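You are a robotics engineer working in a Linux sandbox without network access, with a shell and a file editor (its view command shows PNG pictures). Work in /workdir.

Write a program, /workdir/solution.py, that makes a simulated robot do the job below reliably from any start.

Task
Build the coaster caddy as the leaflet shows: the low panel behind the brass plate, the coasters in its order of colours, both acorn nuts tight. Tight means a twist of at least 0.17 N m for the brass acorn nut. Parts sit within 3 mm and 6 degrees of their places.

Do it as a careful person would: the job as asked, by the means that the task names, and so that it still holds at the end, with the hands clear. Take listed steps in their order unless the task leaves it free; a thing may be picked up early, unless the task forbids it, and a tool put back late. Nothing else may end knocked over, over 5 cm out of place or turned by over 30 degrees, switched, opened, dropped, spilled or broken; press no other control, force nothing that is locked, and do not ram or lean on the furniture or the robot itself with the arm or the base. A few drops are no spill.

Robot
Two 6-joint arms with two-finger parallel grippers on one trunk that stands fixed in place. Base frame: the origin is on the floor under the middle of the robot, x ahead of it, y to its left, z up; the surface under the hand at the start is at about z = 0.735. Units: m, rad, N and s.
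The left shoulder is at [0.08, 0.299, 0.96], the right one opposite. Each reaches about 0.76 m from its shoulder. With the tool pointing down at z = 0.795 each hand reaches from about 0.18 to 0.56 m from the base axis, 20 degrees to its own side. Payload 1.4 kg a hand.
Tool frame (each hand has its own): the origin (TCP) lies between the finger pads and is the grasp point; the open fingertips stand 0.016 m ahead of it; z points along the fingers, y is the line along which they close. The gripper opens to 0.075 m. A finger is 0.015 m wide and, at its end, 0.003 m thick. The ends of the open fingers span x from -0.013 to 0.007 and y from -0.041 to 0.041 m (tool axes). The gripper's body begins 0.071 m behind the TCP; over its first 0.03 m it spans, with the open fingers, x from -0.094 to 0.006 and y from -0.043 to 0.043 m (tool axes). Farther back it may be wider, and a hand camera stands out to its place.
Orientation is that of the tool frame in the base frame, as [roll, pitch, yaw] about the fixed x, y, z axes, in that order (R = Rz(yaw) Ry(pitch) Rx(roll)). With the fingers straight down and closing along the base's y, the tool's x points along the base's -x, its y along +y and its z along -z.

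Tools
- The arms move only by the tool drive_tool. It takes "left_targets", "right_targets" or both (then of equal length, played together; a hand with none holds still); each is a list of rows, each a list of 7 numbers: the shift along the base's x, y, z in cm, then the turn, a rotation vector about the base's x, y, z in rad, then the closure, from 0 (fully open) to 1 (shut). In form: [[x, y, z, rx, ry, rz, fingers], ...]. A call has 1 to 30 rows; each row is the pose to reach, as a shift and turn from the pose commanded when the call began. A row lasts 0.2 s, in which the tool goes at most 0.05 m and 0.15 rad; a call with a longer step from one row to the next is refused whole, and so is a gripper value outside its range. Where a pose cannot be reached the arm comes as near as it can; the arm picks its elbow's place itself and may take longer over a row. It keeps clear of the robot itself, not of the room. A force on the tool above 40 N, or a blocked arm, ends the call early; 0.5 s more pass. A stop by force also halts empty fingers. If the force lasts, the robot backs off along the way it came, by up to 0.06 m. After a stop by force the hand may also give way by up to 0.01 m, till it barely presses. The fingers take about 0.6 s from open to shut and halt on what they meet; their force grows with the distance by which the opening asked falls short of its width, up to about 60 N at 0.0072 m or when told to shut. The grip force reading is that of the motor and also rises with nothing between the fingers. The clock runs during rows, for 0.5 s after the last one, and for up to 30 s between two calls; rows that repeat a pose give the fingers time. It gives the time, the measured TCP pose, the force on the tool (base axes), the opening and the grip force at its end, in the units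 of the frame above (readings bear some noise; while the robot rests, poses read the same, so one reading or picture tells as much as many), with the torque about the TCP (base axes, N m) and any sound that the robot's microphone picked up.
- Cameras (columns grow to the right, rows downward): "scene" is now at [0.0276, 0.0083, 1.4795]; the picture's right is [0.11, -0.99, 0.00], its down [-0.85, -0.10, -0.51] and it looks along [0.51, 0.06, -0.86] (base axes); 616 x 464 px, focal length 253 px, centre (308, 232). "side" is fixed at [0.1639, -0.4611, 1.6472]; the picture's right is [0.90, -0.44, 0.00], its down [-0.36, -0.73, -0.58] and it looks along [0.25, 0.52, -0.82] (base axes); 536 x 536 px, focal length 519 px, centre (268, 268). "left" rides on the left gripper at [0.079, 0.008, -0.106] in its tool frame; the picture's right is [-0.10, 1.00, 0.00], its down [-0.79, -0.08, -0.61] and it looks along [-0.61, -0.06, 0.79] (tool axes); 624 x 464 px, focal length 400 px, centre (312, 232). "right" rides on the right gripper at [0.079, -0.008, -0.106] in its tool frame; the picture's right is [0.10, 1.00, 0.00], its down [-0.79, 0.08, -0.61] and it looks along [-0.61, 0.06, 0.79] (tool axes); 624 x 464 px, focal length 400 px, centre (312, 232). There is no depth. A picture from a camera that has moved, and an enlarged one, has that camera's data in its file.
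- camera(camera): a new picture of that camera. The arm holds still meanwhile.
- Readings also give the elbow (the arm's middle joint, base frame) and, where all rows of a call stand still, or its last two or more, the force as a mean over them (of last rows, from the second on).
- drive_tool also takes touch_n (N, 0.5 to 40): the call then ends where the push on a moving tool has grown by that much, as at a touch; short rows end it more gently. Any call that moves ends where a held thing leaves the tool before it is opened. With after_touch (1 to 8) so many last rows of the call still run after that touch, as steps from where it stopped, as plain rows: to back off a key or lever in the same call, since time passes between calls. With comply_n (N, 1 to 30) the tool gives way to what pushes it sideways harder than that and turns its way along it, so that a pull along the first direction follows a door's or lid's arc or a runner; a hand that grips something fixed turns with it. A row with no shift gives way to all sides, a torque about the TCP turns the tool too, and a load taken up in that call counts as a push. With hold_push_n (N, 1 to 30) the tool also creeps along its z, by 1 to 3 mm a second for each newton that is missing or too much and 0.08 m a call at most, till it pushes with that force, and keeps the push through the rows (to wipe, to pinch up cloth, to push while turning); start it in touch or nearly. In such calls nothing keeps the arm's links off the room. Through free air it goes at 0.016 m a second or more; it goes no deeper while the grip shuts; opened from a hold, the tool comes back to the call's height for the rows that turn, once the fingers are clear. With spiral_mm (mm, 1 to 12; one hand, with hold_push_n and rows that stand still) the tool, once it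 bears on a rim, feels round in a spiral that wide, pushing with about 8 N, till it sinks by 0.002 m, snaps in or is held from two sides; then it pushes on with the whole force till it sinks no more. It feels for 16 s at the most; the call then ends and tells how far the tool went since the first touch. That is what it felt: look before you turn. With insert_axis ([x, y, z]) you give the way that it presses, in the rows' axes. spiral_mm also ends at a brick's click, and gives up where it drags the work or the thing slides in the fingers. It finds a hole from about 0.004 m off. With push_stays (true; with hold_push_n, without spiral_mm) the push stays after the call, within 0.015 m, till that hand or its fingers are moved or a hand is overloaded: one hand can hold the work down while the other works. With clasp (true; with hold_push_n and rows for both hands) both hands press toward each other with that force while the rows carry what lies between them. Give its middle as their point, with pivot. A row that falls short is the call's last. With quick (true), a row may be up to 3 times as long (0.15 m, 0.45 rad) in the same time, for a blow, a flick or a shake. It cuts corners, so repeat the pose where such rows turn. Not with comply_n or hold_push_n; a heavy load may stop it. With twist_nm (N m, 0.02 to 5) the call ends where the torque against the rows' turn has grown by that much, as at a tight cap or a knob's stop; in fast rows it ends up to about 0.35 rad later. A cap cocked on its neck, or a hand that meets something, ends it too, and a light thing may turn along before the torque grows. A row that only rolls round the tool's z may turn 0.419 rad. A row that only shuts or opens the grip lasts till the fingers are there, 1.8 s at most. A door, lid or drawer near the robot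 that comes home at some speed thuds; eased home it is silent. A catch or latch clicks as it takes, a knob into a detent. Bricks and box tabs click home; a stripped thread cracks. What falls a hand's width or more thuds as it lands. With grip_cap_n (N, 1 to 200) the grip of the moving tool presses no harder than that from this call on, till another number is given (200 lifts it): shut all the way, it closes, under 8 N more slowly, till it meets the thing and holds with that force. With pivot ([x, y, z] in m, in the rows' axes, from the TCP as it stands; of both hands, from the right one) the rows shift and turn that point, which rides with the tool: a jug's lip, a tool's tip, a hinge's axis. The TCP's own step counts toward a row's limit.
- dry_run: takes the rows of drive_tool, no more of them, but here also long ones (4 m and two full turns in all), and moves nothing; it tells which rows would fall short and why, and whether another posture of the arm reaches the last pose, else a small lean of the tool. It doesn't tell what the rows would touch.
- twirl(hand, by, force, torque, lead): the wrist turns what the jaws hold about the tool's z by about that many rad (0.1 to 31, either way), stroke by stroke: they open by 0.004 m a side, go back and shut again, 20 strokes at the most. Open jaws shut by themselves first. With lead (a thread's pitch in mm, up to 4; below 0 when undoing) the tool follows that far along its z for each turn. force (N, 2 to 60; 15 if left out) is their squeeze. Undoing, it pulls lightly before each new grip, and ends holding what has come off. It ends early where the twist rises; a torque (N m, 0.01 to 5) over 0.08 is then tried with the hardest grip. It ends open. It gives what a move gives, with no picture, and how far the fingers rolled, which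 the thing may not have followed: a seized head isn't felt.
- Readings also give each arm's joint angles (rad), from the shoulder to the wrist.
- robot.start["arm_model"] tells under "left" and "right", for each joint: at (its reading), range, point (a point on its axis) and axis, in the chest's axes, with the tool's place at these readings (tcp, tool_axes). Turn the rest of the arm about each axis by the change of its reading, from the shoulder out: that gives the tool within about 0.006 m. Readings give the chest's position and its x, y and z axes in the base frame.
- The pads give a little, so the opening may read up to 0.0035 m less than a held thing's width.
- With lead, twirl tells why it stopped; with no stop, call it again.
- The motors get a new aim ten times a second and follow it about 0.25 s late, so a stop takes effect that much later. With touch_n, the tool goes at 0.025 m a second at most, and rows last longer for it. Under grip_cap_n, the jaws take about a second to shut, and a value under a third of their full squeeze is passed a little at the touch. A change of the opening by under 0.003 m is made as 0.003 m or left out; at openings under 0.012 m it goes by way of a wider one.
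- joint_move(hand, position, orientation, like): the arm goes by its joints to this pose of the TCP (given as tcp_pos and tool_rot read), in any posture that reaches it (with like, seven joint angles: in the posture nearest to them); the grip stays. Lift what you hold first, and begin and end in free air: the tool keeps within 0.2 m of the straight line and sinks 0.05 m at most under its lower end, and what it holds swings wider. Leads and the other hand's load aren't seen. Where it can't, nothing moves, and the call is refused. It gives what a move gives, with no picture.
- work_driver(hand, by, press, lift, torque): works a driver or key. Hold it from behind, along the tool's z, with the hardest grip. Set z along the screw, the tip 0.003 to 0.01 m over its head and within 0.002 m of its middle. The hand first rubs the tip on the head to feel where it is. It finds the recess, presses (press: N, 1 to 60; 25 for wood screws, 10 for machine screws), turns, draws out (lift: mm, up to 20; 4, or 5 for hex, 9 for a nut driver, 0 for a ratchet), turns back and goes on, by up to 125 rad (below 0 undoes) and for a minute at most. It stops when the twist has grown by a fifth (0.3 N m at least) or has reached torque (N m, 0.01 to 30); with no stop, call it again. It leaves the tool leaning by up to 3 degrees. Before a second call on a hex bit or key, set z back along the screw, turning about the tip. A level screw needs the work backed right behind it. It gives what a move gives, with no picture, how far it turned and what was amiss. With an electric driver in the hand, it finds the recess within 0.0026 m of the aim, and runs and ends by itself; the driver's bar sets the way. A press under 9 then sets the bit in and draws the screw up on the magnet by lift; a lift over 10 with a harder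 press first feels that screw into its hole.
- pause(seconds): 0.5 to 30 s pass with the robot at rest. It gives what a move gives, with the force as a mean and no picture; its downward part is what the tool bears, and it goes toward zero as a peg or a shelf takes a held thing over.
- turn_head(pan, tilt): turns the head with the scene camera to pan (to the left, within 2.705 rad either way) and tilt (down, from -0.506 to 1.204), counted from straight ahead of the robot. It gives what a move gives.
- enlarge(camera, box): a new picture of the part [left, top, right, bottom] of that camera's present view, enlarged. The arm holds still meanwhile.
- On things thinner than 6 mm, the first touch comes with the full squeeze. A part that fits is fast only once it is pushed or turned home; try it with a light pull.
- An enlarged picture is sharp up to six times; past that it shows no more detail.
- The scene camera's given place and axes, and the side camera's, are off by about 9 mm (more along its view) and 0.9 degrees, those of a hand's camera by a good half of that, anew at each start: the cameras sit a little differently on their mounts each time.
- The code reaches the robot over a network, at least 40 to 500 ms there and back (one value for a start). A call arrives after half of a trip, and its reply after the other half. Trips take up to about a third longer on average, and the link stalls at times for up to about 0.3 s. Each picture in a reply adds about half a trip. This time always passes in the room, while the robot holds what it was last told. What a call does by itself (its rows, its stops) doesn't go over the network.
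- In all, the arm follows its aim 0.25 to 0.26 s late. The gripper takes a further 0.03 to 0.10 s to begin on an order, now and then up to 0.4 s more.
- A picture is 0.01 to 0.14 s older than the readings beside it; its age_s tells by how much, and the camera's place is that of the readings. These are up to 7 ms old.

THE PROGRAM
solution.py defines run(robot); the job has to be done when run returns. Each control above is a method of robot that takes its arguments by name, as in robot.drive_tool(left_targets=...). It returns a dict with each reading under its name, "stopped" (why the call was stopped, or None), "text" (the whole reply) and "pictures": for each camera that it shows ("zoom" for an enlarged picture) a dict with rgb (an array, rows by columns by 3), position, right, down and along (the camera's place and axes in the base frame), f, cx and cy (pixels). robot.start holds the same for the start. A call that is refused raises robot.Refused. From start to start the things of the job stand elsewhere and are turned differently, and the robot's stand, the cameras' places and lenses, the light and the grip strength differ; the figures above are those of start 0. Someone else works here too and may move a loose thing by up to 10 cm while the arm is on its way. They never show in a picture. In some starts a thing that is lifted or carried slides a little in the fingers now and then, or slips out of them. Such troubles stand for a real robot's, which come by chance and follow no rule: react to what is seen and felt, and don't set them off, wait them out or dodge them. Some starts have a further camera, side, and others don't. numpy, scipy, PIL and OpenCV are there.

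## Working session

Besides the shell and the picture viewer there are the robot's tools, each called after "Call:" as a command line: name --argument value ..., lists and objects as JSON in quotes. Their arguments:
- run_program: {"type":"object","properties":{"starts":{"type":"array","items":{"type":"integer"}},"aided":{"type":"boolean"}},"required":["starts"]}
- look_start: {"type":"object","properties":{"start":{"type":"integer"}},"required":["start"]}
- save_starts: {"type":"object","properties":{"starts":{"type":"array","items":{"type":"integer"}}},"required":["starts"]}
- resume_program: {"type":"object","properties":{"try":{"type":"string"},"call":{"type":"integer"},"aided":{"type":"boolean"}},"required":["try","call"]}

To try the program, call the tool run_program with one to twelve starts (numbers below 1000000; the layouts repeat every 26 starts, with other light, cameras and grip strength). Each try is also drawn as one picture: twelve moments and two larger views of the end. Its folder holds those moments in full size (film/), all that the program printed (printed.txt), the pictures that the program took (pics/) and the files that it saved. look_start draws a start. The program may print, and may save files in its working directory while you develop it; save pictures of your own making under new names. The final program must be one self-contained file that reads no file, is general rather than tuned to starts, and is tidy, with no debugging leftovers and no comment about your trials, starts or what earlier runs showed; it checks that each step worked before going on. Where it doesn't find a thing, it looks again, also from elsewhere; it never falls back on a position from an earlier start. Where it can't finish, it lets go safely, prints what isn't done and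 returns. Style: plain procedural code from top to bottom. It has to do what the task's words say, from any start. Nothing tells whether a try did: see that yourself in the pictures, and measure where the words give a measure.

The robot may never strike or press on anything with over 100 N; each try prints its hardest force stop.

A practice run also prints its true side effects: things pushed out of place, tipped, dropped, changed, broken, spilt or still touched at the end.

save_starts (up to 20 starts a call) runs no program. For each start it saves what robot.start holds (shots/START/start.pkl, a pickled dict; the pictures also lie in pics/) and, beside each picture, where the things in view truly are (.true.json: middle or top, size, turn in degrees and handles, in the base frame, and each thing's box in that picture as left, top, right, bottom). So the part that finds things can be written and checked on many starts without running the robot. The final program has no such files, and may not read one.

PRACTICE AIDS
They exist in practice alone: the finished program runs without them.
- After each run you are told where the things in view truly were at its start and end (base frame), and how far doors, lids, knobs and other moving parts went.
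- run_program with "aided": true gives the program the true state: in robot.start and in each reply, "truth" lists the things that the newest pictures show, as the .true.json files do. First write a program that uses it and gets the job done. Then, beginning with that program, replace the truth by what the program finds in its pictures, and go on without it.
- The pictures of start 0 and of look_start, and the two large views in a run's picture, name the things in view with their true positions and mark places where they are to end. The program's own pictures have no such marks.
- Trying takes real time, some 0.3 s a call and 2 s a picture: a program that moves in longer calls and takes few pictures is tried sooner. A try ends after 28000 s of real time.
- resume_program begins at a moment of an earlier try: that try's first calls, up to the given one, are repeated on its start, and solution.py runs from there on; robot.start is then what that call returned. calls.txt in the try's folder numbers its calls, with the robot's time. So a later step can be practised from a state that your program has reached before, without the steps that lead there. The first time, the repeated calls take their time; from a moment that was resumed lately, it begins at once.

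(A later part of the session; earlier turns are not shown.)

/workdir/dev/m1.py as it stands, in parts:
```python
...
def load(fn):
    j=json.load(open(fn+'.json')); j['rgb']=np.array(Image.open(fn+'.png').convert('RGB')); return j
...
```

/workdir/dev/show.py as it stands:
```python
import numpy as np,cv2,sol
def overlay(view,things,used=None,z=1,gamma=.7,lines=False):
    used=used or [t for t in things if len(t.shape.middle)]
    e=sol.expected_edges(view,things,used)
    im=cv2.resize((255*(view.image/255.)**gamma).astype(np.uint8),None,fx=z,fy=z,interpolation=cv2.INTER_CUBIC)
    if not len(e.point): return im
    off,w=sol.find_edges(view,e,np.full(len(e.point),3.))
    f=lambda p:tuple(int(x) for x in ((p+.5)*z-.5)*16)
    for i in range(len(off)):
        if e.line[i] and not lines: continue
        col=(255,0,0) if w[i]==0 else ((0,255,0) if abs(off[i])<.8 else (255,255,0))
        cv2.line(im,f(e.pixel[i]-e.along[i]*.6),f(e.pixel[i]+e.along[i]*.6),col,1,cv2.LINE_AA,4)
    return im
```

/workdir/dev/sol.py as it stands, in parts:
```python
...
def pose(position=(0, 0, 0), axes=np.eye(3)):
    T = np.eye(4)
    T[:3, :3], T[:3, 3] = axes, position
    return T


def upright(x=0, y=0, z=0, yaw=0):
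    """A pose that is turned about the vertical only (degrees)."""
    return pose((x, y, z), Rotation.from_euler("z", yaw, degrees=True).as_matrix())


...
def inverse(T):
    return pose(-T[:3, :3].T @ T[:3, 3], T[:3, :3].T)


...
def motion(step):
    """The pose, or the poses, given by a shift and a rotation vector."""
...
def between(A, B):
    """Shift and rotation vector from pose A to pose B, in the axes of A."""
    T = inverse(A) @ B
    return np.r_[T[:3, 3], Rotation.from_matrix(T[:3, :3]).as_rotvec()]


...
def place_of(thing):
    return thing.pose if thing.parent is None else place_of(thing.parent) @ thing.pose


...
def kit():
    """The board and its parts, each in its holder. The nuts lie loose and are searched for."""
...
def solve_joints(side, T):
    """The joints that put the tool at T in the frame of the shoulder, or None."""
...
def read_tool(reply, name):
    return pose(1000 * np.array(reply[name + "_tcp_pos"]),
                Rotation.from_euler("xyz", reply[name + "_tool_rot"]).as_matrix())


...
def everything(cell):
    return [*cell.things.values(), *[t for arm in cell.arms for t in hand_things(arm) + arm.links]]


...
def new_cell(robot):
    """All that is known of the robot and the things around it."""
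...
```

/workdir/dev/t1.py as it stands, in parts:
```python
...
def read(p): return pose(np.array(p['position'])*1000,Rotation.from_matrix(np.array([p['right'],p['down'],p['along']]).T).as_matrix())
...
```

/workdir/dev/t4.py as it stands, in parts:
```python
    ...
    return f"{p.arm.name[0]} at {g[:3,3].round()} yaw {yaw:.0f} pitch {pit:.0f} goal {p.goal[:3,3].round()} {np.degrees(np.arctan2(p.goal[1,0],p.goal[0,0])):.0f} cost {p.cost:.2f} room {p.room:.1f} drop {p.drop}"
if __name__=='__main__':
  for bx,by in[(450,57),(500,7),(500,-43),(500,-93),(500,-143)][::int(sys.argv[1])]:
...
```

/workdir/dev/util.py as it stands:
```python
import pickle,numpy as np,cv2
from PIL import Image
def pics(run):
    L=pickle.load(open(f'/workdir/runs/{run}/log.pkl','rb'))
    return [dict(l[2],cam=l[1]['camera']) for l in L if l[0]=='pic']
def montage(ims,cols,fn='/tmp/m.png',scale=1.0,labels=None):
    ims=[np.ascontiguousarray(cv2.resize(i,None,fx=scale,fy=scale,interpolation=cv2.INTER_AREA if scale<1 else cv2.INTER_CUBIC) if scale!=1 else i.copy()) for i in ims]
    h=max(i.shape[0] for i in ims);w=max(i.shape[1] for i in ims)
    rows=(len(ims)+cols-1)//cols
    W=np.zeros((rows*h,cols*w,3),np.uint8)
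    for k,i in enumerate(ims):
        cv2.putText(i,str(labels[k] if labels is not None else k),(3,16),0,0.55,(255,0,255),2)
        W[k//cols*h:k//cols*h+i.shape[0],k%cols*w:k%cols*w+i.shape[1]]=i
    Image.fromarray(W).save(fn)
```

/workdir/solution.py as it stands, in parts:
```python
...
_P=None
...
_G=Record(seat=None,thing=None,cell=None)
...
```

View /tmp/m.png

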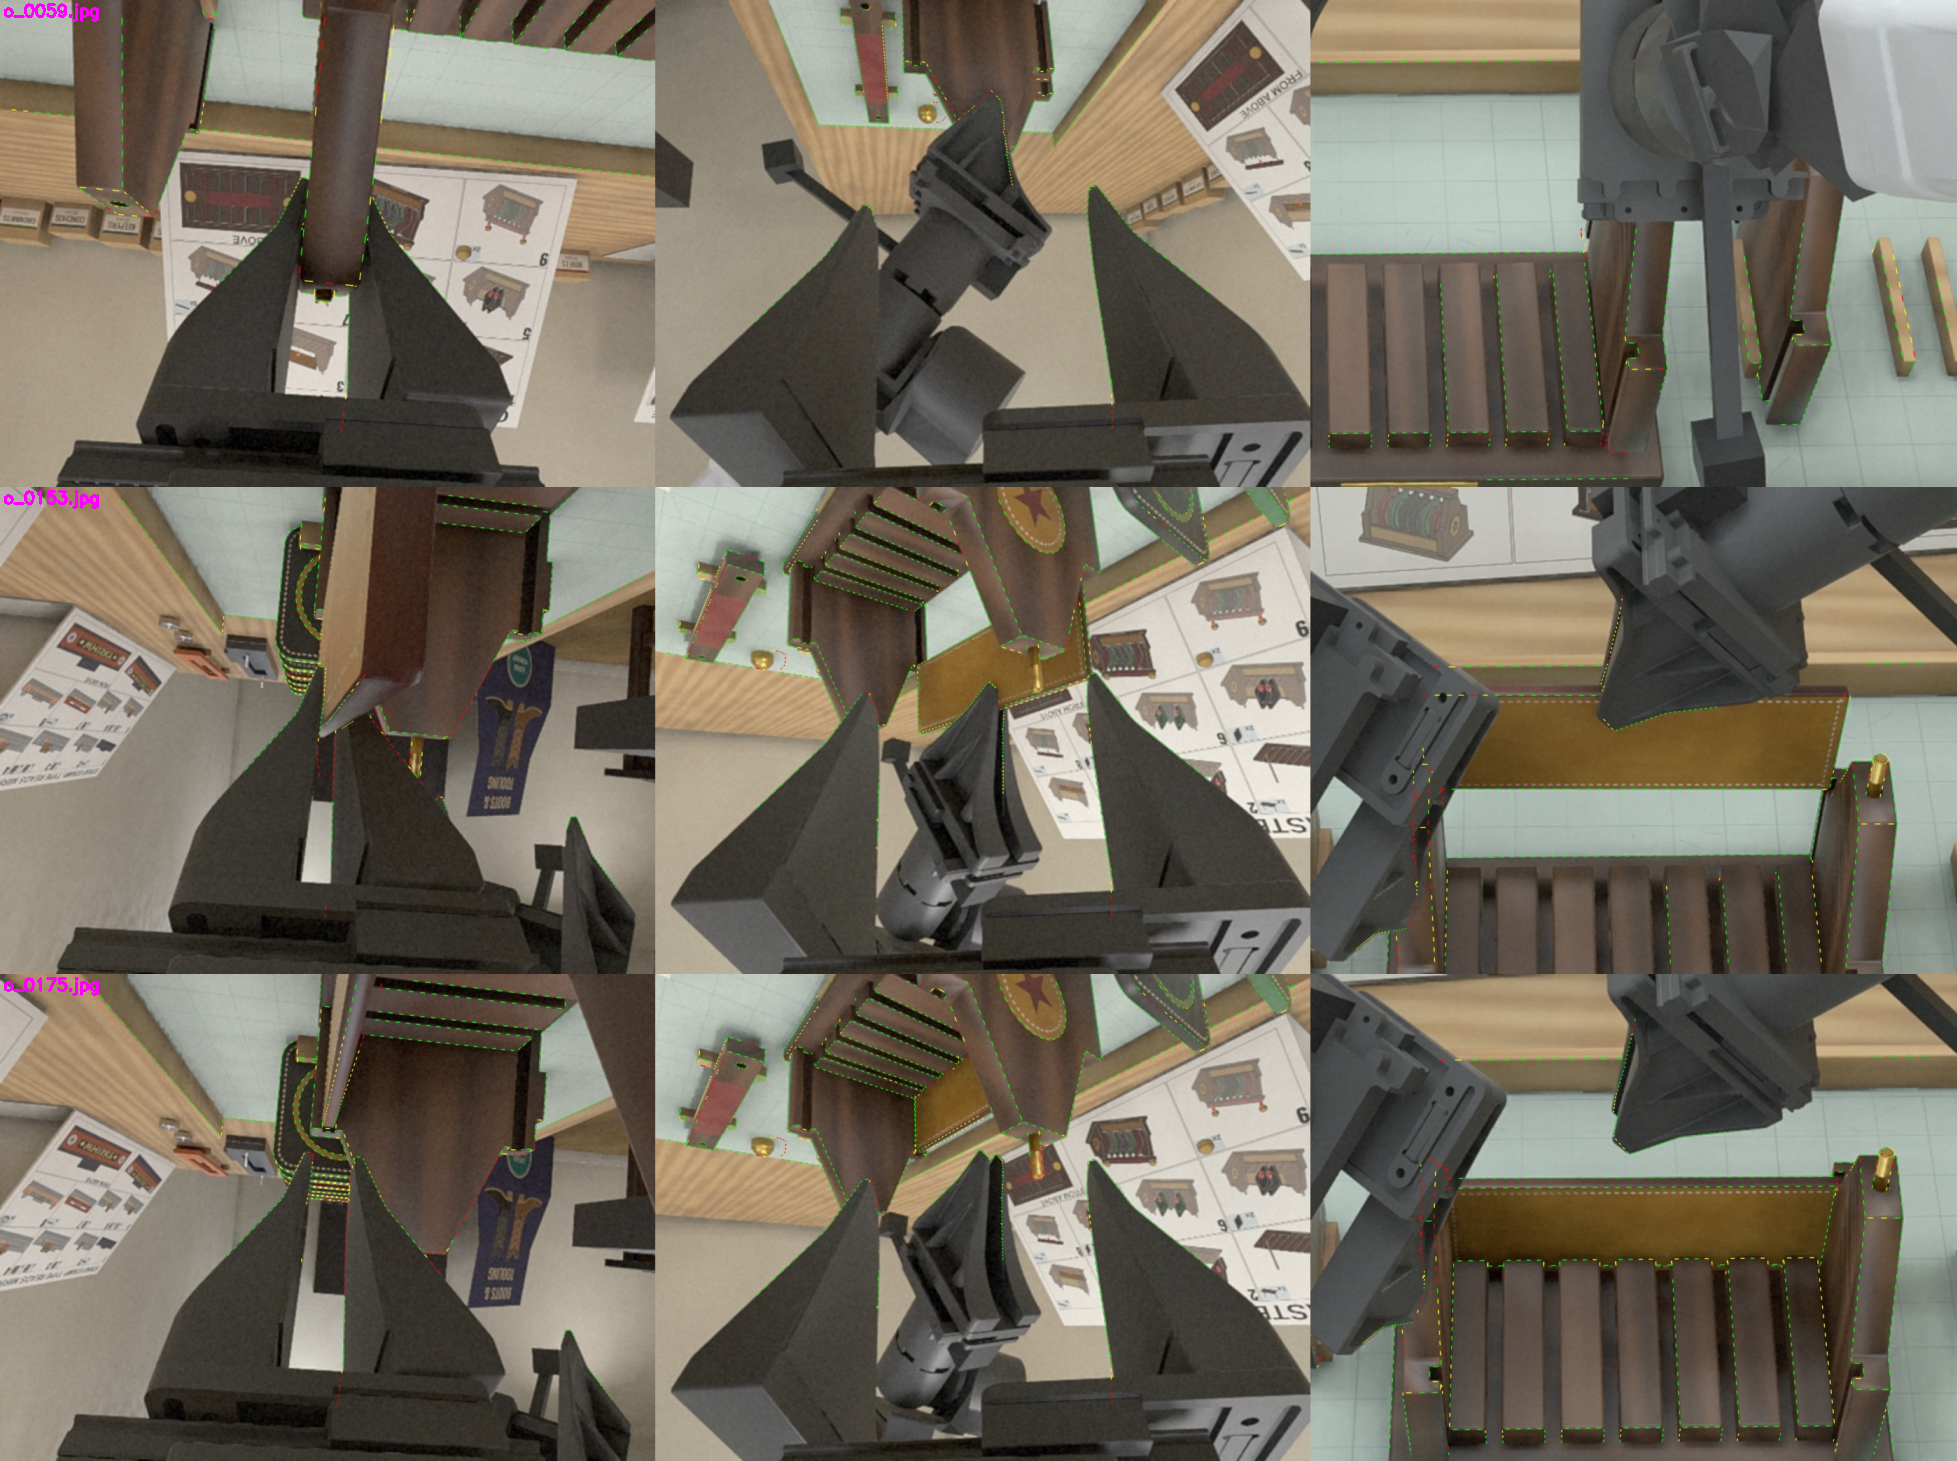

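```bash
cd /workdir/dev; cat > t6.py <<'E'
import pickle,sys
from sol import *
np.set_printoptions(precision=2,suppress=True,linewidth=200,floatmode='fixed',sign=' ')
run=sys.argv[1];lo,hi=int(sys.argv[2]),int(sys.argv[3])
L=pickle.load(open(f'/workdir/runs/{run}/log.pkl','rb'))
st=pickle.load(open(f'/workdir/shots/{run.split("start")[1]}/start.pkl','rb'))
cell=new_cell(Record(start=st))
cmd={a.name:a.read.copy() for a in cell.arms};prev={}
for n,name,kw,r in L:
    for a in cell.arms:
        rows=kw.get(a.name+'_targets')
        if not rows: continue
        row=np.array(rows[-1]);c=cmd[a.name]
        c=pose(c[:3,3]+10*row[:3],Rotation.from_rotvec(row[3:6]).as_matrix()@c[:3,:3]);cmd[a.name]=c
        jc=solve_joints(a.side,inverse(a.shoulder)@c);rd=read_tool(r,a.name);jr=solve_joints(a.side,inverse(a.shoulder)@rd)
        if lo<=n<=hi and jc is not None: print(n,a.name[0],'dcmd',np.degrees(jc-prev[a.name]),'err',np.degrees(jr-jc),rd[:3,3]-c[:3,3])
        prev[a.name]=jc
E
python3 t6.py 009_start2 33 62;  python3 t6.py 009_start2 130 172
```

```text
33 r dcmd [ 37.12  33.14  -2.25 -63.22   5.91  37.73] err [-0.08 -0.09  0.05  0.08 -0.08 -0.09] [-0.45 -0.54  0.21]
36 r dcmd [ 0.09  1.23  0.76 -1.80  0.47 -0.27] err [-0.09 -0.17  0.07  0.14 -0.22  0.04] [-0.71 -0.07  0.57]
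37 r dcmd [ 0.03  4.25  4.18 -8.43  0.15 -0.10] err [ 0.06 -0.09 -0.16  0.20  0.06  0.09] [ 0.43  0.41  1.27]
38 r dcmd [-0.42 -0.08  0.25 -0.07 -0.49 -0.06] err [ 0.17 -0.07  0.03  0.04  0.30  0.01] [-0.22  0.51  0.25]
39 r dcmd [ 0.00  0.00  0.00  0.00  0.00  0.00] err [ 0.20 -0.05  0.00  0.05  0.32  0.03] [-0.12  0.71  0.25]
40 r dcmd [ -0.06  -8.96 -16.73  25.65  -0.04  -0.04] err [ 0.11  0.25  0.07  0.48  0.42  0.08] [-2.03 -0.30 -3.45]
41 r dcmd [ 21.80   0.94 -16.06  16.58  13.32  17.23] err [-0.00  0.17 -0.20  0.63 -0.36  0.08] [-1.71  0.44 -1.48]
42 l dcmd [ 64.07  38.60 -38.59 -24.78 -22.19  -5.38] err [-0.02  0.06 -0.16  0.19  0.09  0.20] [-0.02  0.41  0.10]
43 r dcmd [ 0.12 -0.18  3.10 -2.61  0.50  0.22] err [ 0.05  0.37 -0.20  0.95 -0.15 -0.10] [-2.59 -0.27 -3.63]
47 r dcmd [ 0.07 -0.02  1.09 -1.48  0.11  0.17] err [ 0.02  0.11  0.17  0.55 -0.07 -0.05] [-2.43 -0.73 -3.15]
48 r dcmd [ 0.04  0.21  0.48 -0.40 -0.28 -0.14] err [ 0.15  0.17 -0.18  0.90  0.29  0.14] [-2.52 -0.58 -1.92]
52 r dcmd [-0.41 -0.12  0.69 -0.64 -0.30 -0.24] err [ 0.04  0.21 -0.23  1.06 -0.07  0.19] [-2.90 -0.54 -2.33]
53 r dcmd [ 0.29 -0.00  1.86 -1.92  0.31 -0.01] err [-0.01  0.18 -0.04  0.78 -0.04  0.24] [-2.41 -0.80 -2.72]
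54 r dcmd [ 0.06  0.38  6.66 -7.05  0.03  0.12] err [ 0.09  0.09 -0.33  1.17 -0.01  0.20] [-3.00 -0.27 -1.03]
55 r dcmd [ 0.10  1.67  7.02 -8.65  0.03 -0.03] err [ 0.05  0.05 -0.25  1.12  0.00  0.28] [-2.89 -0.56 -1.08]
56 r dcmd [  0.10   4.01   6.98 -10.93   0.05   0.15] err [-0.01 -0.01 -0.12  0.89  0.01  0.13] [-2.36 -1.04 -1.02]
60 r dcmd [ 0.85  1.86  2.59 -4.54  2.49  0.37] err [-0.16 -0.16 -0.11  0.79 -0.98  0.22] [-2.17  0.77 -0.08]
61 r dcmd [-0.31 -0.32  0.09 -0.15 -1.26  0.05] err [-0.08  0.17 -0.28  0.35 -0.10 -0.02] [ 0.18 -0.38 -0.52]
62 r dcmd [-0.16 -5.65 -8.04 13.64 -0.08 -0.11] err [-0.00  0.21 -0.18  0.13 -0.03 -0.01] [ 0.22  0.13 -0.85]
130 l dcmd [-76.89 -48.26  23.12  30.94   6.37  14.19] err [ 0.12  0.29 -0.14  0.09 -0.13 -0.08] [ 0.82 -0.41 -0.37]
131 r dcmd [ 16.15   8.24  34.01 -51.71  -7.44   6.63] err [ 0.01 -0.10  0.16 -0.24  0.27  0.07] [ 0.51 -0.40 -0.09]
134 r dcmd [ 0.07  1.42  0.02 -1.21 -0.04  0.49] err [-0.03 -0.21  0.01  0.07  0.25 -0.31] [ 1.05 -0.49  1.06]
135 r dcmd [ 0.10  3.86  1.49 -5.44  0.06  0.45] err [ 0.02 -0.12 -0.27  0.56  0.24 -0.42] [ 0.83 -0.25  0.93]
136 r dcmd [ 0.00  0.00  0.00  0.00  0.00  0.00] err [ 0.01 -0.16  0.12 -0.09  0.23 -0.33] [ 0.63 -0.35  0.43]
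137 r dcmd [ -0.50 -13.76 -10.51  24.16  -0.16  -0.34] err [ 0.04  0.01  0.28 -0.27  0.26  0.14] [-0.19 -0.44 -1.64]
138 r dcmd [-13.26  26.70 -57.37  42.60  -5.61 -18.01] err [-0.02 -0.31  0.54 -0.30  0.39  0.38] [-0.16 -1.15 -0.47]
139 l dcmd [ 63.64  22.78   3.07 -59.66  -4.47  21.29] err [ 0.01  0.05  0.14 -0.19  0.18  0.01] [ 0.23  0.34 -0.87]
140 r dcmd [ -0.86   7.99   5.76 -12.86  -0.46  -1.44] err [ 0.09 -0.11  0.10  0.03  0.65  0.37] [-0.19 -0.73 -0.64]
144 r dcmd [-0.01 -0.41  2.08 -2.13  0.36  0.68] err [-0.01  0.43 -0.80  0.81  0.24 -0.27] [ 0.24 -0.73 -0.84]
145 r dcmd [ 0.28 -0.42  1.48 -1.48  0.41  0.64] err [ 0.03  0.02  0.23 -0.04  0.30  0.06] [-0.54 -0.63 -1.86]
149 r dcmd [ 0.02  0.66 -1.56  1.25 -0.20 -0.54] err [-0.03 -0.34  0.56 -0.54  0.38  0.13] [ 0.71 -1.02  0.02]
150 r dcmd [ 0.02  0.19  1.49 -1.45 -0.03 -0.03] err [ 0.03 -0.57  0.83 -1.04 -0.22  0.54] [ 0.31  1.08  2.15]
154 r dcmd [-0.38 -0.35 -1.02  1.68  0.19 -0.17] err [ 0.02 -0.03  0.18 -0.21 -0.32  0.26] [-0.63  0.91  0.02]
155 r dcmd [ 0.25  0.54  0.72 -1.42  0.25  0.07] err [ 0.10 -0.09 -0.27  0.63  0.08  0.10] [-1.42  0.33  1.53]
159 r dcmd [-0.01 -0.19 -1.51  1.57 -0.02  0.28] err [ 0.08  0.11 -0.15  0.25  0.04 -0.21] [-0.58  0.43 -0.50]
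160 r dcmd [ 0.14  0.09  1.68 -1.98  0.05  0.22] err [ 0.09 -0.02 -0.55  0.26 -0.33 -0.07] [ 0.43  1.88  3.43]
164 r dcmd [-0.39 -0.90 -0.01  0.94  0.03  0.05] err [ 0.06  0.33 -0.60  0.46 -0.29 -0.10] [-0.30  1.24  0.22]
165 r dcmd [ 0.01  0.45  0.94 -1.36  0.10 -0.04] err [ 0.08  0.30 -0.27  0.32 -0.13 -0.32] [-0.73  0.83 -1.39]
166 r dcmd [ 0.36  2.36  5.37 -7.86  0.02  0.15] err [ 0.02 -0.10  0.00  0.22 -0.15 -0.13] [-0.73  0.28  0.93]
170 r dcmd [-0.48  1.51  1.84 -3.25 -0.47 -0.27] err [ 0.08  0.04 -0.23  0.46  0.04 -0.13] [-0.79  0.39  0.32]
171 r dcmd [ 0.05 -0.05 -0.34  0.44 -0.26 -0.19] err [ 0.14  0.14 -0.31  0.42  0.29  0.10] [-0.64  0.47 -0.56]
172 r dcmd [-0.17 -3.35 -5.52  8.94 -0.02 -0.12] err [ 0.03 -0.28  0.77 -0.72  0.14  0.24] [-0.35 -0.13 -1.07]
```

```bash
cd /workdir/runs/009_start2; ls pics | tail -8; python3 - <<'E'
import cv2,glob,numpy as np
f=sorted(glob.glob('pics/*zoom.png'))
ims=[cv2.imread(x) for x in (f[-1],f[-2],f[-4])]
out=[]
for im in ims:
    im=(255*(im/255.)**.6).astype(np.uint8)
    out.append(np.hstack([cv2.resize(im[130:330,80:240],None,fx=3,fy=3,interpolation=cv2.INTER_CUBIC),cv2.resize(im[130:330,430:590],None,fx=3,fy=3,interpolation=cv2.INTER_CUBIC)]))
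cv2.imwrite('/tmp/m.png',np.vstack([np.hstack(out[:2]),np.hstack([out[2],out[2]*0])]))
E
```

```text
204_zoom.json
204_zoom.png
208_right.json
208_right.png
209_left.json
209_left.png
210_zoom.json
210_zoom.png
```

View /tmp/m.png

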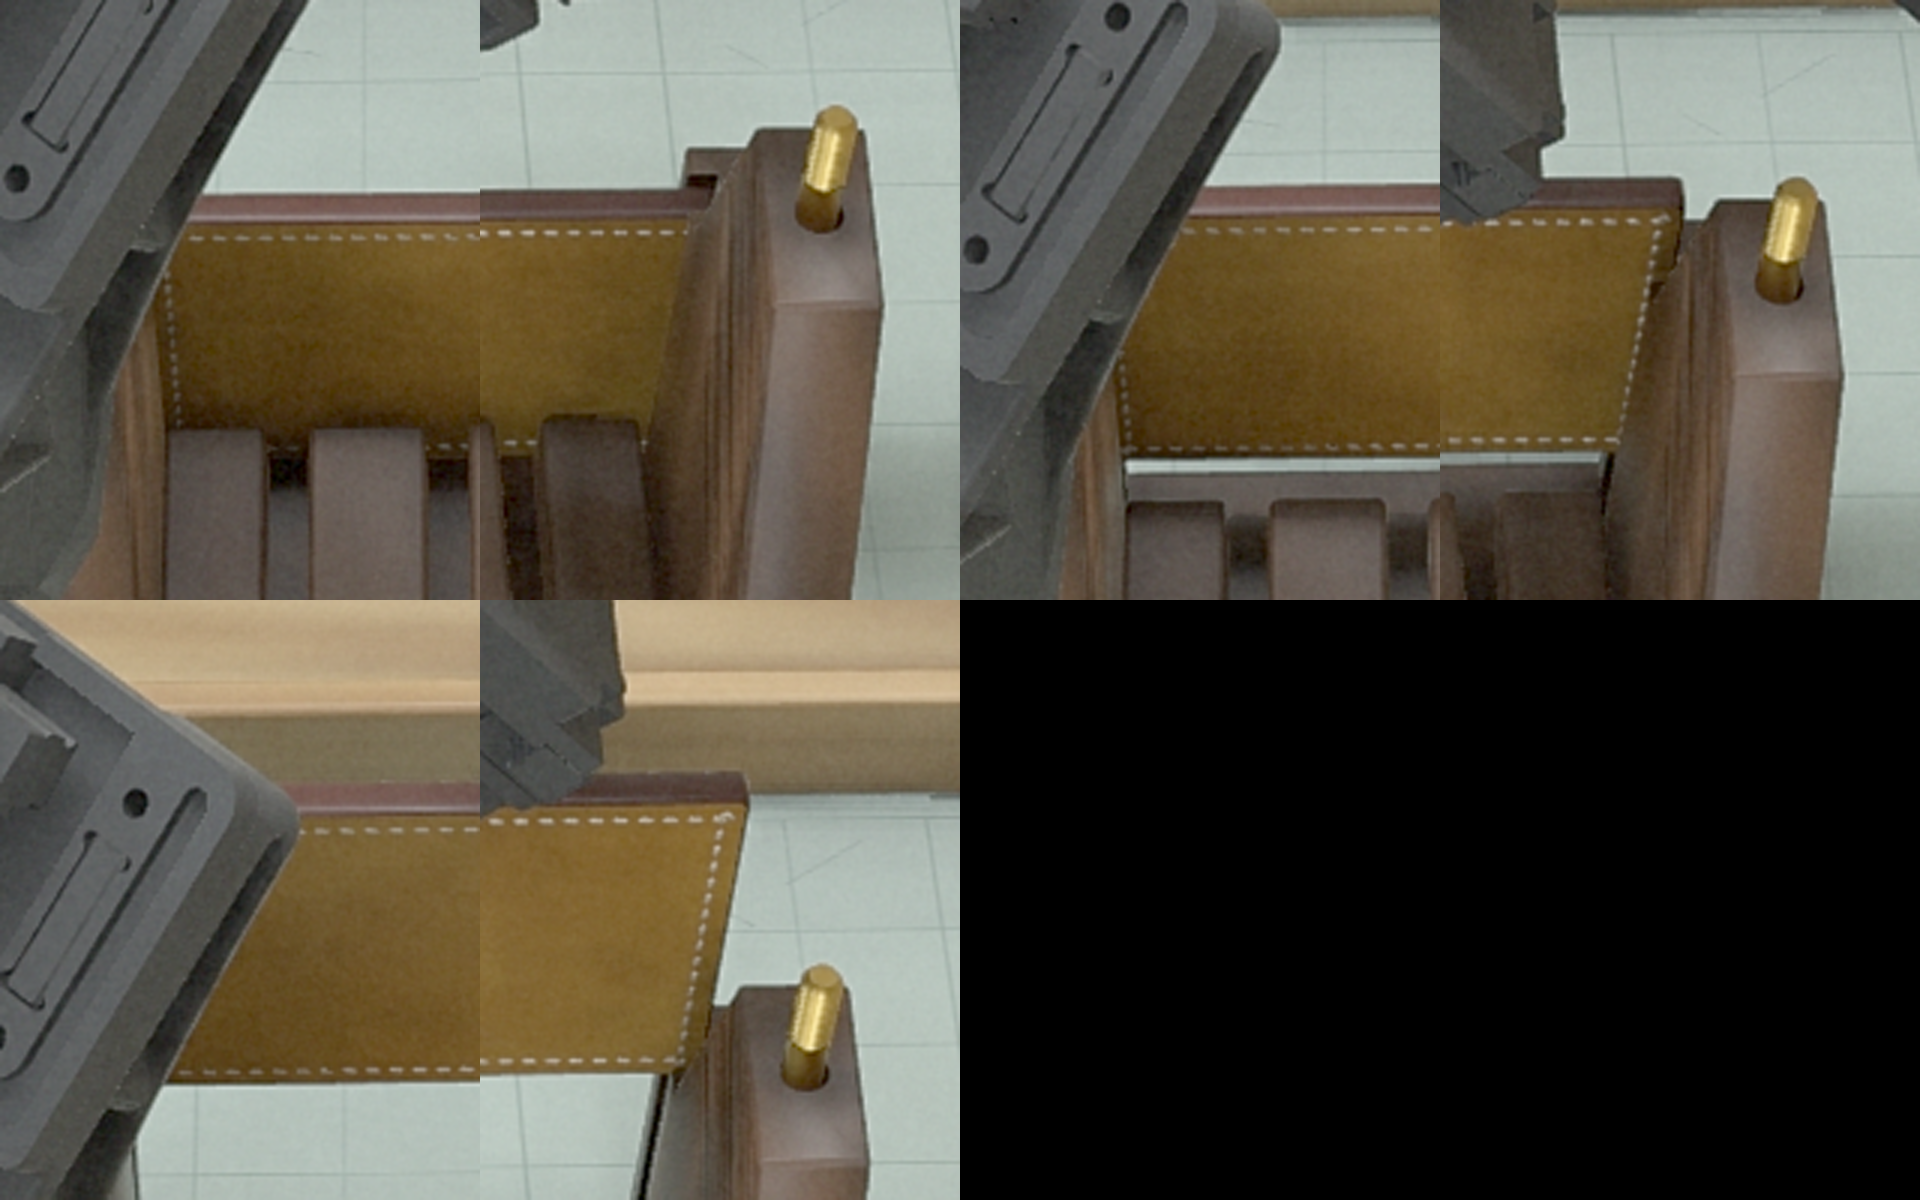

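```bash
cd /workdir/dev; head -c 600 ../runs/009_start2/pics/210_zoom.json; echo; tail -5 ../runs/009_start2/calls.txt | cut -c1-200; ls ../runs/009_start2/pics | head -20; cat > replay.py <<'E'
"""python3 replay.py RUN : replays a run's own program on its logged replies and dumps every look to /tmp/looks/RUN"""
import sys,os,pickle,glob,json,importlib.util,numpy as np,cv2,copy
run=sys.argv[1];D=f'/workdir/runs/{run}';out=f'/tmp/looks/{run}';os.makedirs(out,exist_ok=True);os.chdir(out)
L=pickle.load(open(D+'/log.pkl','rb'))
files=[f for f in sorted(glob.glob(D+'/pics/*.png'),key=lambda f:int(os.path.basename(f).split('_')[0])) if not os.path.basename(f).startswith('000')]
def pic(f):
    j=json.load(open(f[:-4]+'.json'));j['rgb']=cv2.imread(f)[...,::-1];return j
class Refused(Exception):pass
class R:
    def __init__(s): s.start=pickle.load(open(D+'/start.pkl','rb')) if os.path.exists(D+'/start.pkl') else pickle.load(open(f'/workdir/shots/{run.split("start")[1]}/start.pkl','rb'));s.k=0;s.Refused=Refused
    def __getattr__(s,name):
        def call(**kw):
            n,nm,k,r=L[s.k];s.k+=1;assert nm==name,(n,nm,name)
            r=dict(r,text='')
            if name in('camera','enlarge'):
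                key='zoom' if name=='enlarge' else kw['camera']
                while not files[0].endswith(key+'.png'): files.pop(0)
                r['pictures']={key:pic(files.pop(0))}
            return r
        return call
spec=importlib.util.spec_from_file_location('old',D+'/solution.py');m=importlib.util.module_from_spec(spec);spec.loader.exec_module(m)
rf=m.refine
def refine(cell,views,loose=(),*a,**k):
    r=cell.robot;cell.robot=None
    pickle.dump((cell,views,loose,m._G.thing,m._G.seat),open(f'{out}/l{m._P.n:04d}.pkl','wb'));cell.robot=r
    return rf(cell,views,loose,*a,**k)
m.refine=refine
m.run(R())
E
time python3 replay.py 009_start2; grep -c look /tmp/looks/009_start2/trace.txt; diff <(grep look /tmp/looks/009_start2/trace.txt) <(grep look ../runs/009_start2/trace.txt) | head -5; du -sh /tmp/looks; df -h /tmp | tail -1
```

```text
{"position": [0.0305, -0.0001, 1.482], "right": [-0.0014, -1.0, 0.0], "down": [-0.8416, 0.0012, -0.5401], "along": [0.5401, -0.0008, -0.8416], "f": 1811.8, "cx": 239.6, "cy": 368.8, "age_s": 0.038}
171 381.0 s drive_tool
172 383.1 s drive_tool
173 383.6 s camera
174 384.2 s camera
175 384.9 s enlarge
000_left.json
000_left.png
000_right.json
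000_right.png
000_scene.json
000_scene.png
000_side.json
000_side.png
005_scene.json
005_scene.png
006_zoom.json
006_zoom.png
009_left.json
009_left.png
012_left.json
012_left.png
015_left.json
015_left.png
018_left.json
018_left.png
right end True
left end True
tall panel False
22
324M	/tmp/looks
/dev/vda        252G  2.2G   79G   3% /
real	1m2.584s
user	1m1.460s
sys	0m13.092s
```

```bash
cd /workdir/dev; cat > t7.py <<'E'
import sys,glob,pickle,copy,time,os
import sol
from sol import *
np.set_printoptions(precision=2,suppress=True,linewidth=200,floatmode='fixed',sign=' ')
def deg(d): return np.asarray(d)*np.repeat([1,180/np.pi],3)
def load(fn):
    cell,views,loose,th,seat=pickle.load(open(fn,'rb'))
    K=kit()
    for n,t in cell.things.items(): t.shape=K[n].shape
    return cell,views,loose,th,seat
def opened(views,k):
    for v in views:
        v.image=cv2.morphologyEx(v.image,cv2.MORPH_OPEN,cv2.getStructuringElement(cv2.MORPH_ELLIPSE,(k,k)))
if __name__=='__main__':
  rng=np.random.default_rng(0)
  for n in sys.argv[2:]:
    fn=f'/tmp/looks/{sys.argv[1]}/l{int(n):04d}.pkl'
    for k in(0,5):
        out=[]
        for trial in range(5):
            cell,views,loose,th,seat=load(fn)
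            if k: opened(views,k)
            held=[a for a in cell.arms if a.load]
            fr=held[0].grip if held else loose[0][0];th=held[0].load if held else fr
            if trial: fr.pose=fr.pose@motion(np.r_[np.array([[2,0,2],[2,0,-2],[-2,0,2],[-2,0,-2]] if held else [[0,2,0],[0,-2,0],[1.5,0,0],[-1.5,0,0]])[trial-1],0,0,0])
            f=refine(cell,views,loose)
            ref=place_of(cell.things['base'])@seat if seat is not None else upright(*place_of(th)[:3,3].round(-1)*(1,1,0),round(np.degrees(np.arctan2(place_of(th)[1,0],place_of(th)[0,0]))/90)*90)
            out.append(np.r_[deg(between(ref,place_of(th))),f.share[th.name]])
        out=np.array(out);print(n,th.name,k,'first',out[0],'median',np.median(out,0),'sd',out.std(0))
E
python3 t7.py 009_start2 46 59 117 133 143 153 169 175
```

```text
46 right end 0 first [ -2.25  -1.22 157.83  -0.14   0.40   0.07   0.77] median [ -2.25  -1.22 157.83  -0.15   0.40   0.07   0.77] sd [ 0.01  0.01  0.04  0.00  0.01  0.00  0.01]
46 right end 5 first [ -2.22  -1.22 158.04  -0.15   0.36   0.05   0.77] median [ -2.22  -1.22 158.04  -0.15   0.36   0.05   0.77] sd [ 0.00  0.00  0.01  0.00  0.01  0.00  0.00]
59 right end 0 first [  0.02   2.27  18.41   0.91   0.47   0.61   0.71] median [  0.02   2.27  18.41   0.91   0.47   0.61   0.71] sd [ 0.03  0.01  0.05  0.01  0.03  0.01  0.00]
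59 right end 5 first [  0.12   2.21  18.52   0.88   0.45   0.67   0.68] median [  0.12   2.22  18.52   0.89   0.45   0.67   0.68] sd [ 0.01  0.00  0.01  0.00  0.01  0.00  0.00]
117 tall panel 0 first [  45.63 -151.85   -9.82   -0.68   -0.67  179.79    0.77] median [  45.63 -151.85   -9.82   -0.68   -0.67  179.79    0.77] sd [ 0.01  0.01  0.00  0.01  0.01  0.00  0.00]
117 tall panel 5 first [  45.49 -152.06   -9.96   -0.36   -0.54  179.76    0.63] median [  45.49 -152.06   -9.96   -0.36   -0.54  179.76    0.63] sd [ 0.01  0.01  0.00  0.02  0.01  0.00  0.00]
133 tall panel 0 first [107.64  43.38  -9.66  -0.93  -0.08 179.61   0.69] median [107.64  43.38  -9.66  -0.93  -0.09 179.61   0.69] sd [ 0.00  0.00  0.00  0.00  0.00  0.00  0.00]
133 tall panel 5 first [107.33  43.39  -9.77  -0.58  -0.12 179.63   0.64] median [107.33  43.39  -9.77  -0.58  -0.12 179.63   0.64] sd [ 0.02  0.00  0.00  0.03  0.01  0.00  0.01]
143 tall panel 0 first [  0.41   0.49  78.87   0.19   0.08   0.54   0.71] median [  0.41   0.49  78.87   0.19   0.08   0.54   0.71] sd [ 0.01  0.00  0.01  0.01  0.00  0.01  0.00]
143 tall panel 5 first [  0.42   0.44  78.98   0.16   0.06   0.60   0.67] median [  0.42   0.44  78.98   0.15   0.06   0.59   0.67] sd [ 0.01  0.00  0.01  0.00  0.00  0.00  0.00]
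153 tall panel 0 first [ 1.32  2.08 65.70  1.00 -0.41  0.05  0.72] median [ 1.32  2.08 65.70  1.00 -0.41  0.05  0.72] sd [ 0.00  0.00  0.01  0.00  0.00  0.00  0.00]
153 tall panel 5 first [ 1.54  1.94 65.47  0.87 -0.58 -0.00  0.75] median [ 1.54  1.94 65.47  0.87 -0.58 -0.00  0.75] sd [ 0.00  0.00  0.01  0.00  0.00  0.00  0.00]
169 tall panel 0 first [ 0.40 -0.87 20.17 -0.18 -0.05 -0.20  0.83] median [ 0.40 -0.87 20.18 -0.18 -0.06 -0.20  0.83] sd [ 0.02  0.02  0.03  0.02  0.00  0.02  0.01]
169 tall panel 5 first [ 0.98 -0.89 20.23 -0.18 -0.49 -0.22  0.82] median [ 0.98 -0.90 20.23 -0.18 -0.49 -0.22  0.82] sd [ 0.00  0.04  0.01  0.00  0.00  0.01  0.01]
175 tall panel 0 first [ 2.87  0.97  1.14 -0.88 -2.68 -0.89  0.68] median [ 2.87  0.97  1.14 -0.88 -2.66 -0.89  0.68] sd [ 0.30  0.90  0.41  0.36  0.03  0.27  0.01]
175 tall panel 5 first [ 1.23  0.23 -0.05  0.08 -0.41 -0.16  0.56] median [ 1.57  0.66  1.08 -0.87 -1.31 -0.89  0.49] sd [ 0.54  1.21  0.94  0.62  0.94  0.49  0.03]
```

```bash
cd /workdir/dev; cat > v1.py <<'E'
import sys
from t7 import *
import show
ims=[]
for spec in sys.argv[2:]:
    n,k,x0,y0,x1,y1=map(int,spec.split(','))
    cell,views,loose,th,seat=load(f'/tmp/looks/{sys.argv[1]}/l{n:04d}.pkl')
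    refine(cell,views,loose)
    z=min(950/(x1-x0),650/(y1-y0))
    im=show.overlay(views[k],everything(cell),z=z,gamma=.6)
    ims.append(im[int(y0*z):int(y1*z),int(x0*z):int(x1*z)])
from util import montage
montage(ims,2,labels=sys.argv[2:])
E
python3 v1.py 009_start2 153,2,380,140,600,320 153,1,230,50,430,250 133,2,100,100,550,400 59,0,200,0,450,320
```

```text
Traceback (most recent call last):
  File "/workdir/dev/v1.py", line 10, in <module>
    im=show.overlay(views[k],everything(cell),z=z,gamma=.6)
                    ~~~~~^^^
IndexError: list index out of range
```

View /tmp/m.png

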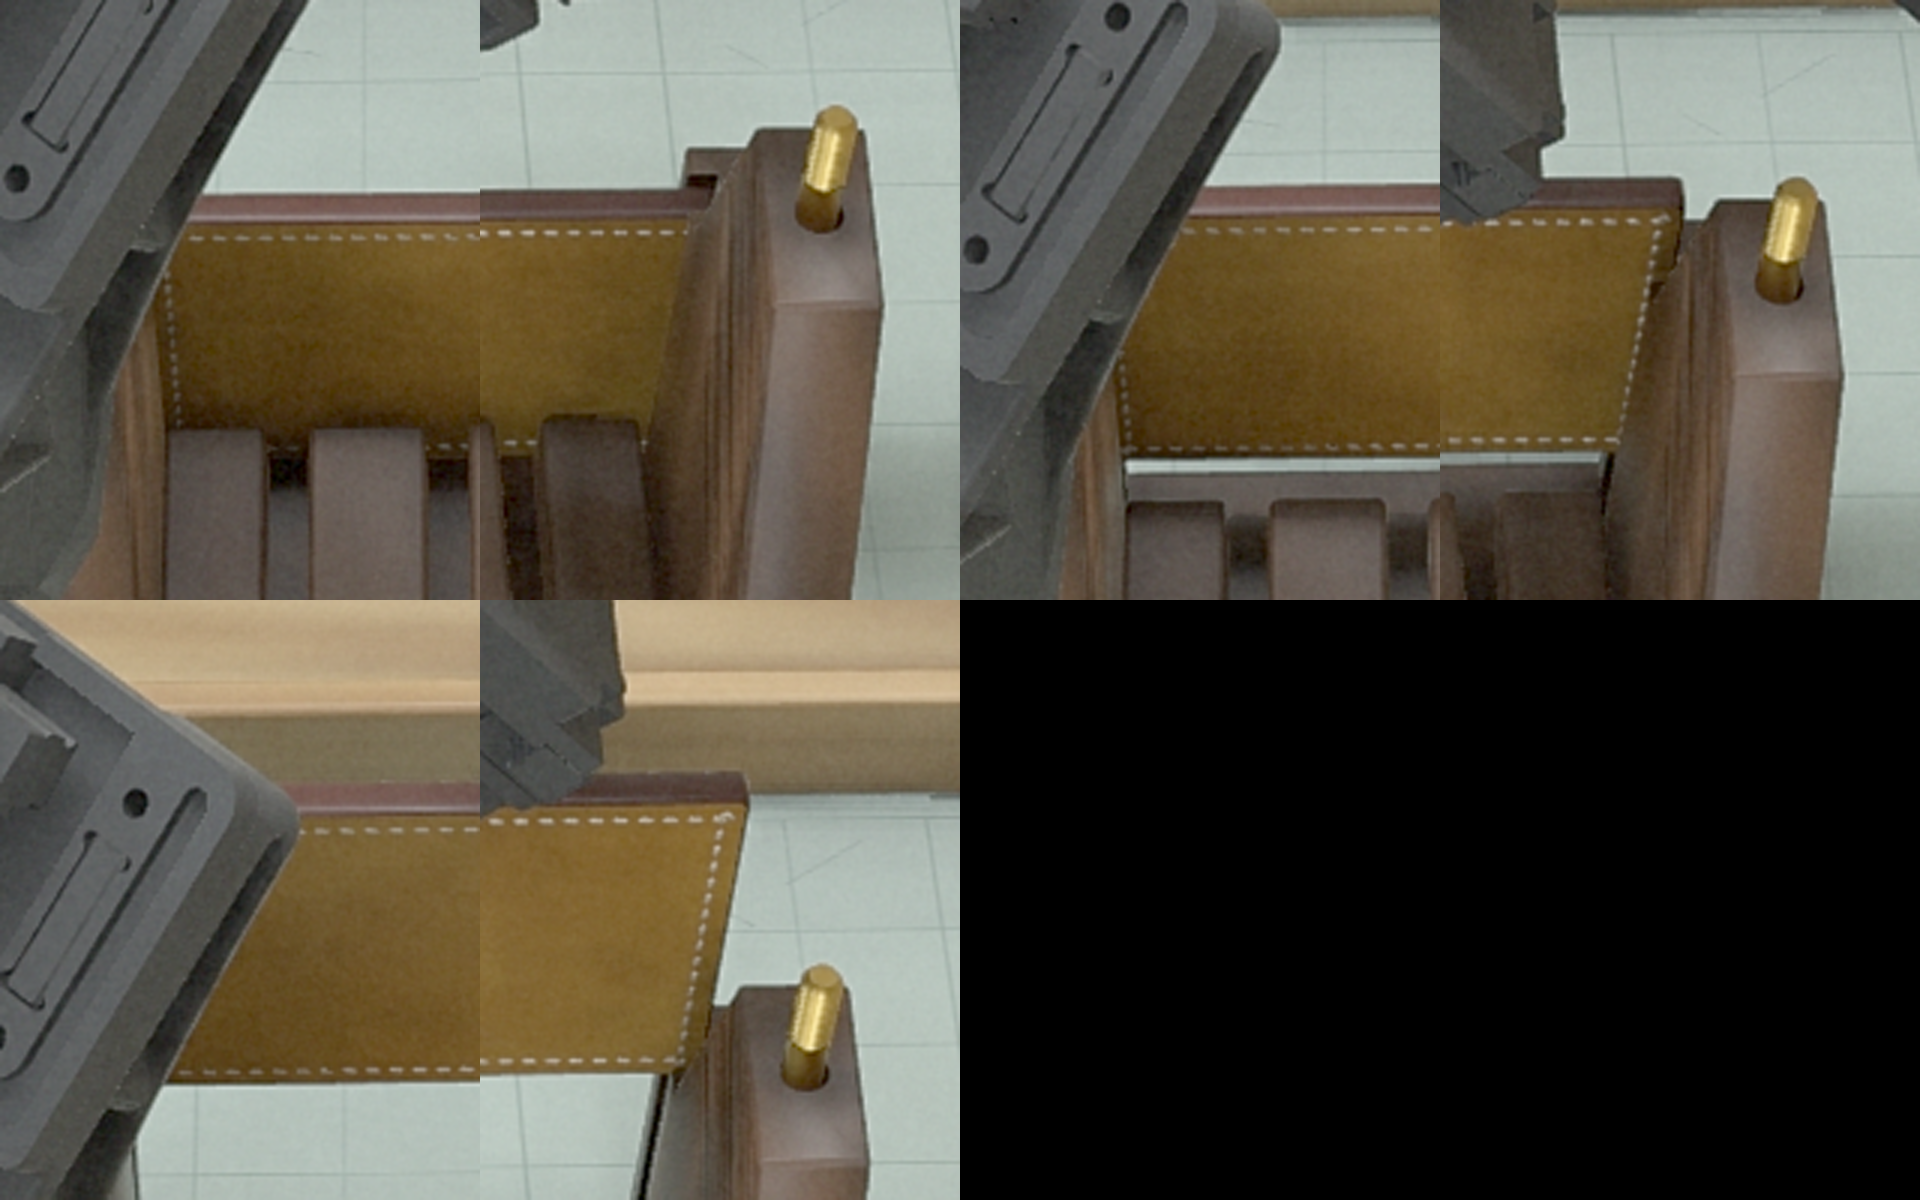

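```bash
cd /workdir/dev; python3 v1.py 009_start2 153,2,380,140,600,320 153,1,230,50,430,250 133,1,50,100,550,400 59,0,200,0,450,320
```

```text
(no output)
```

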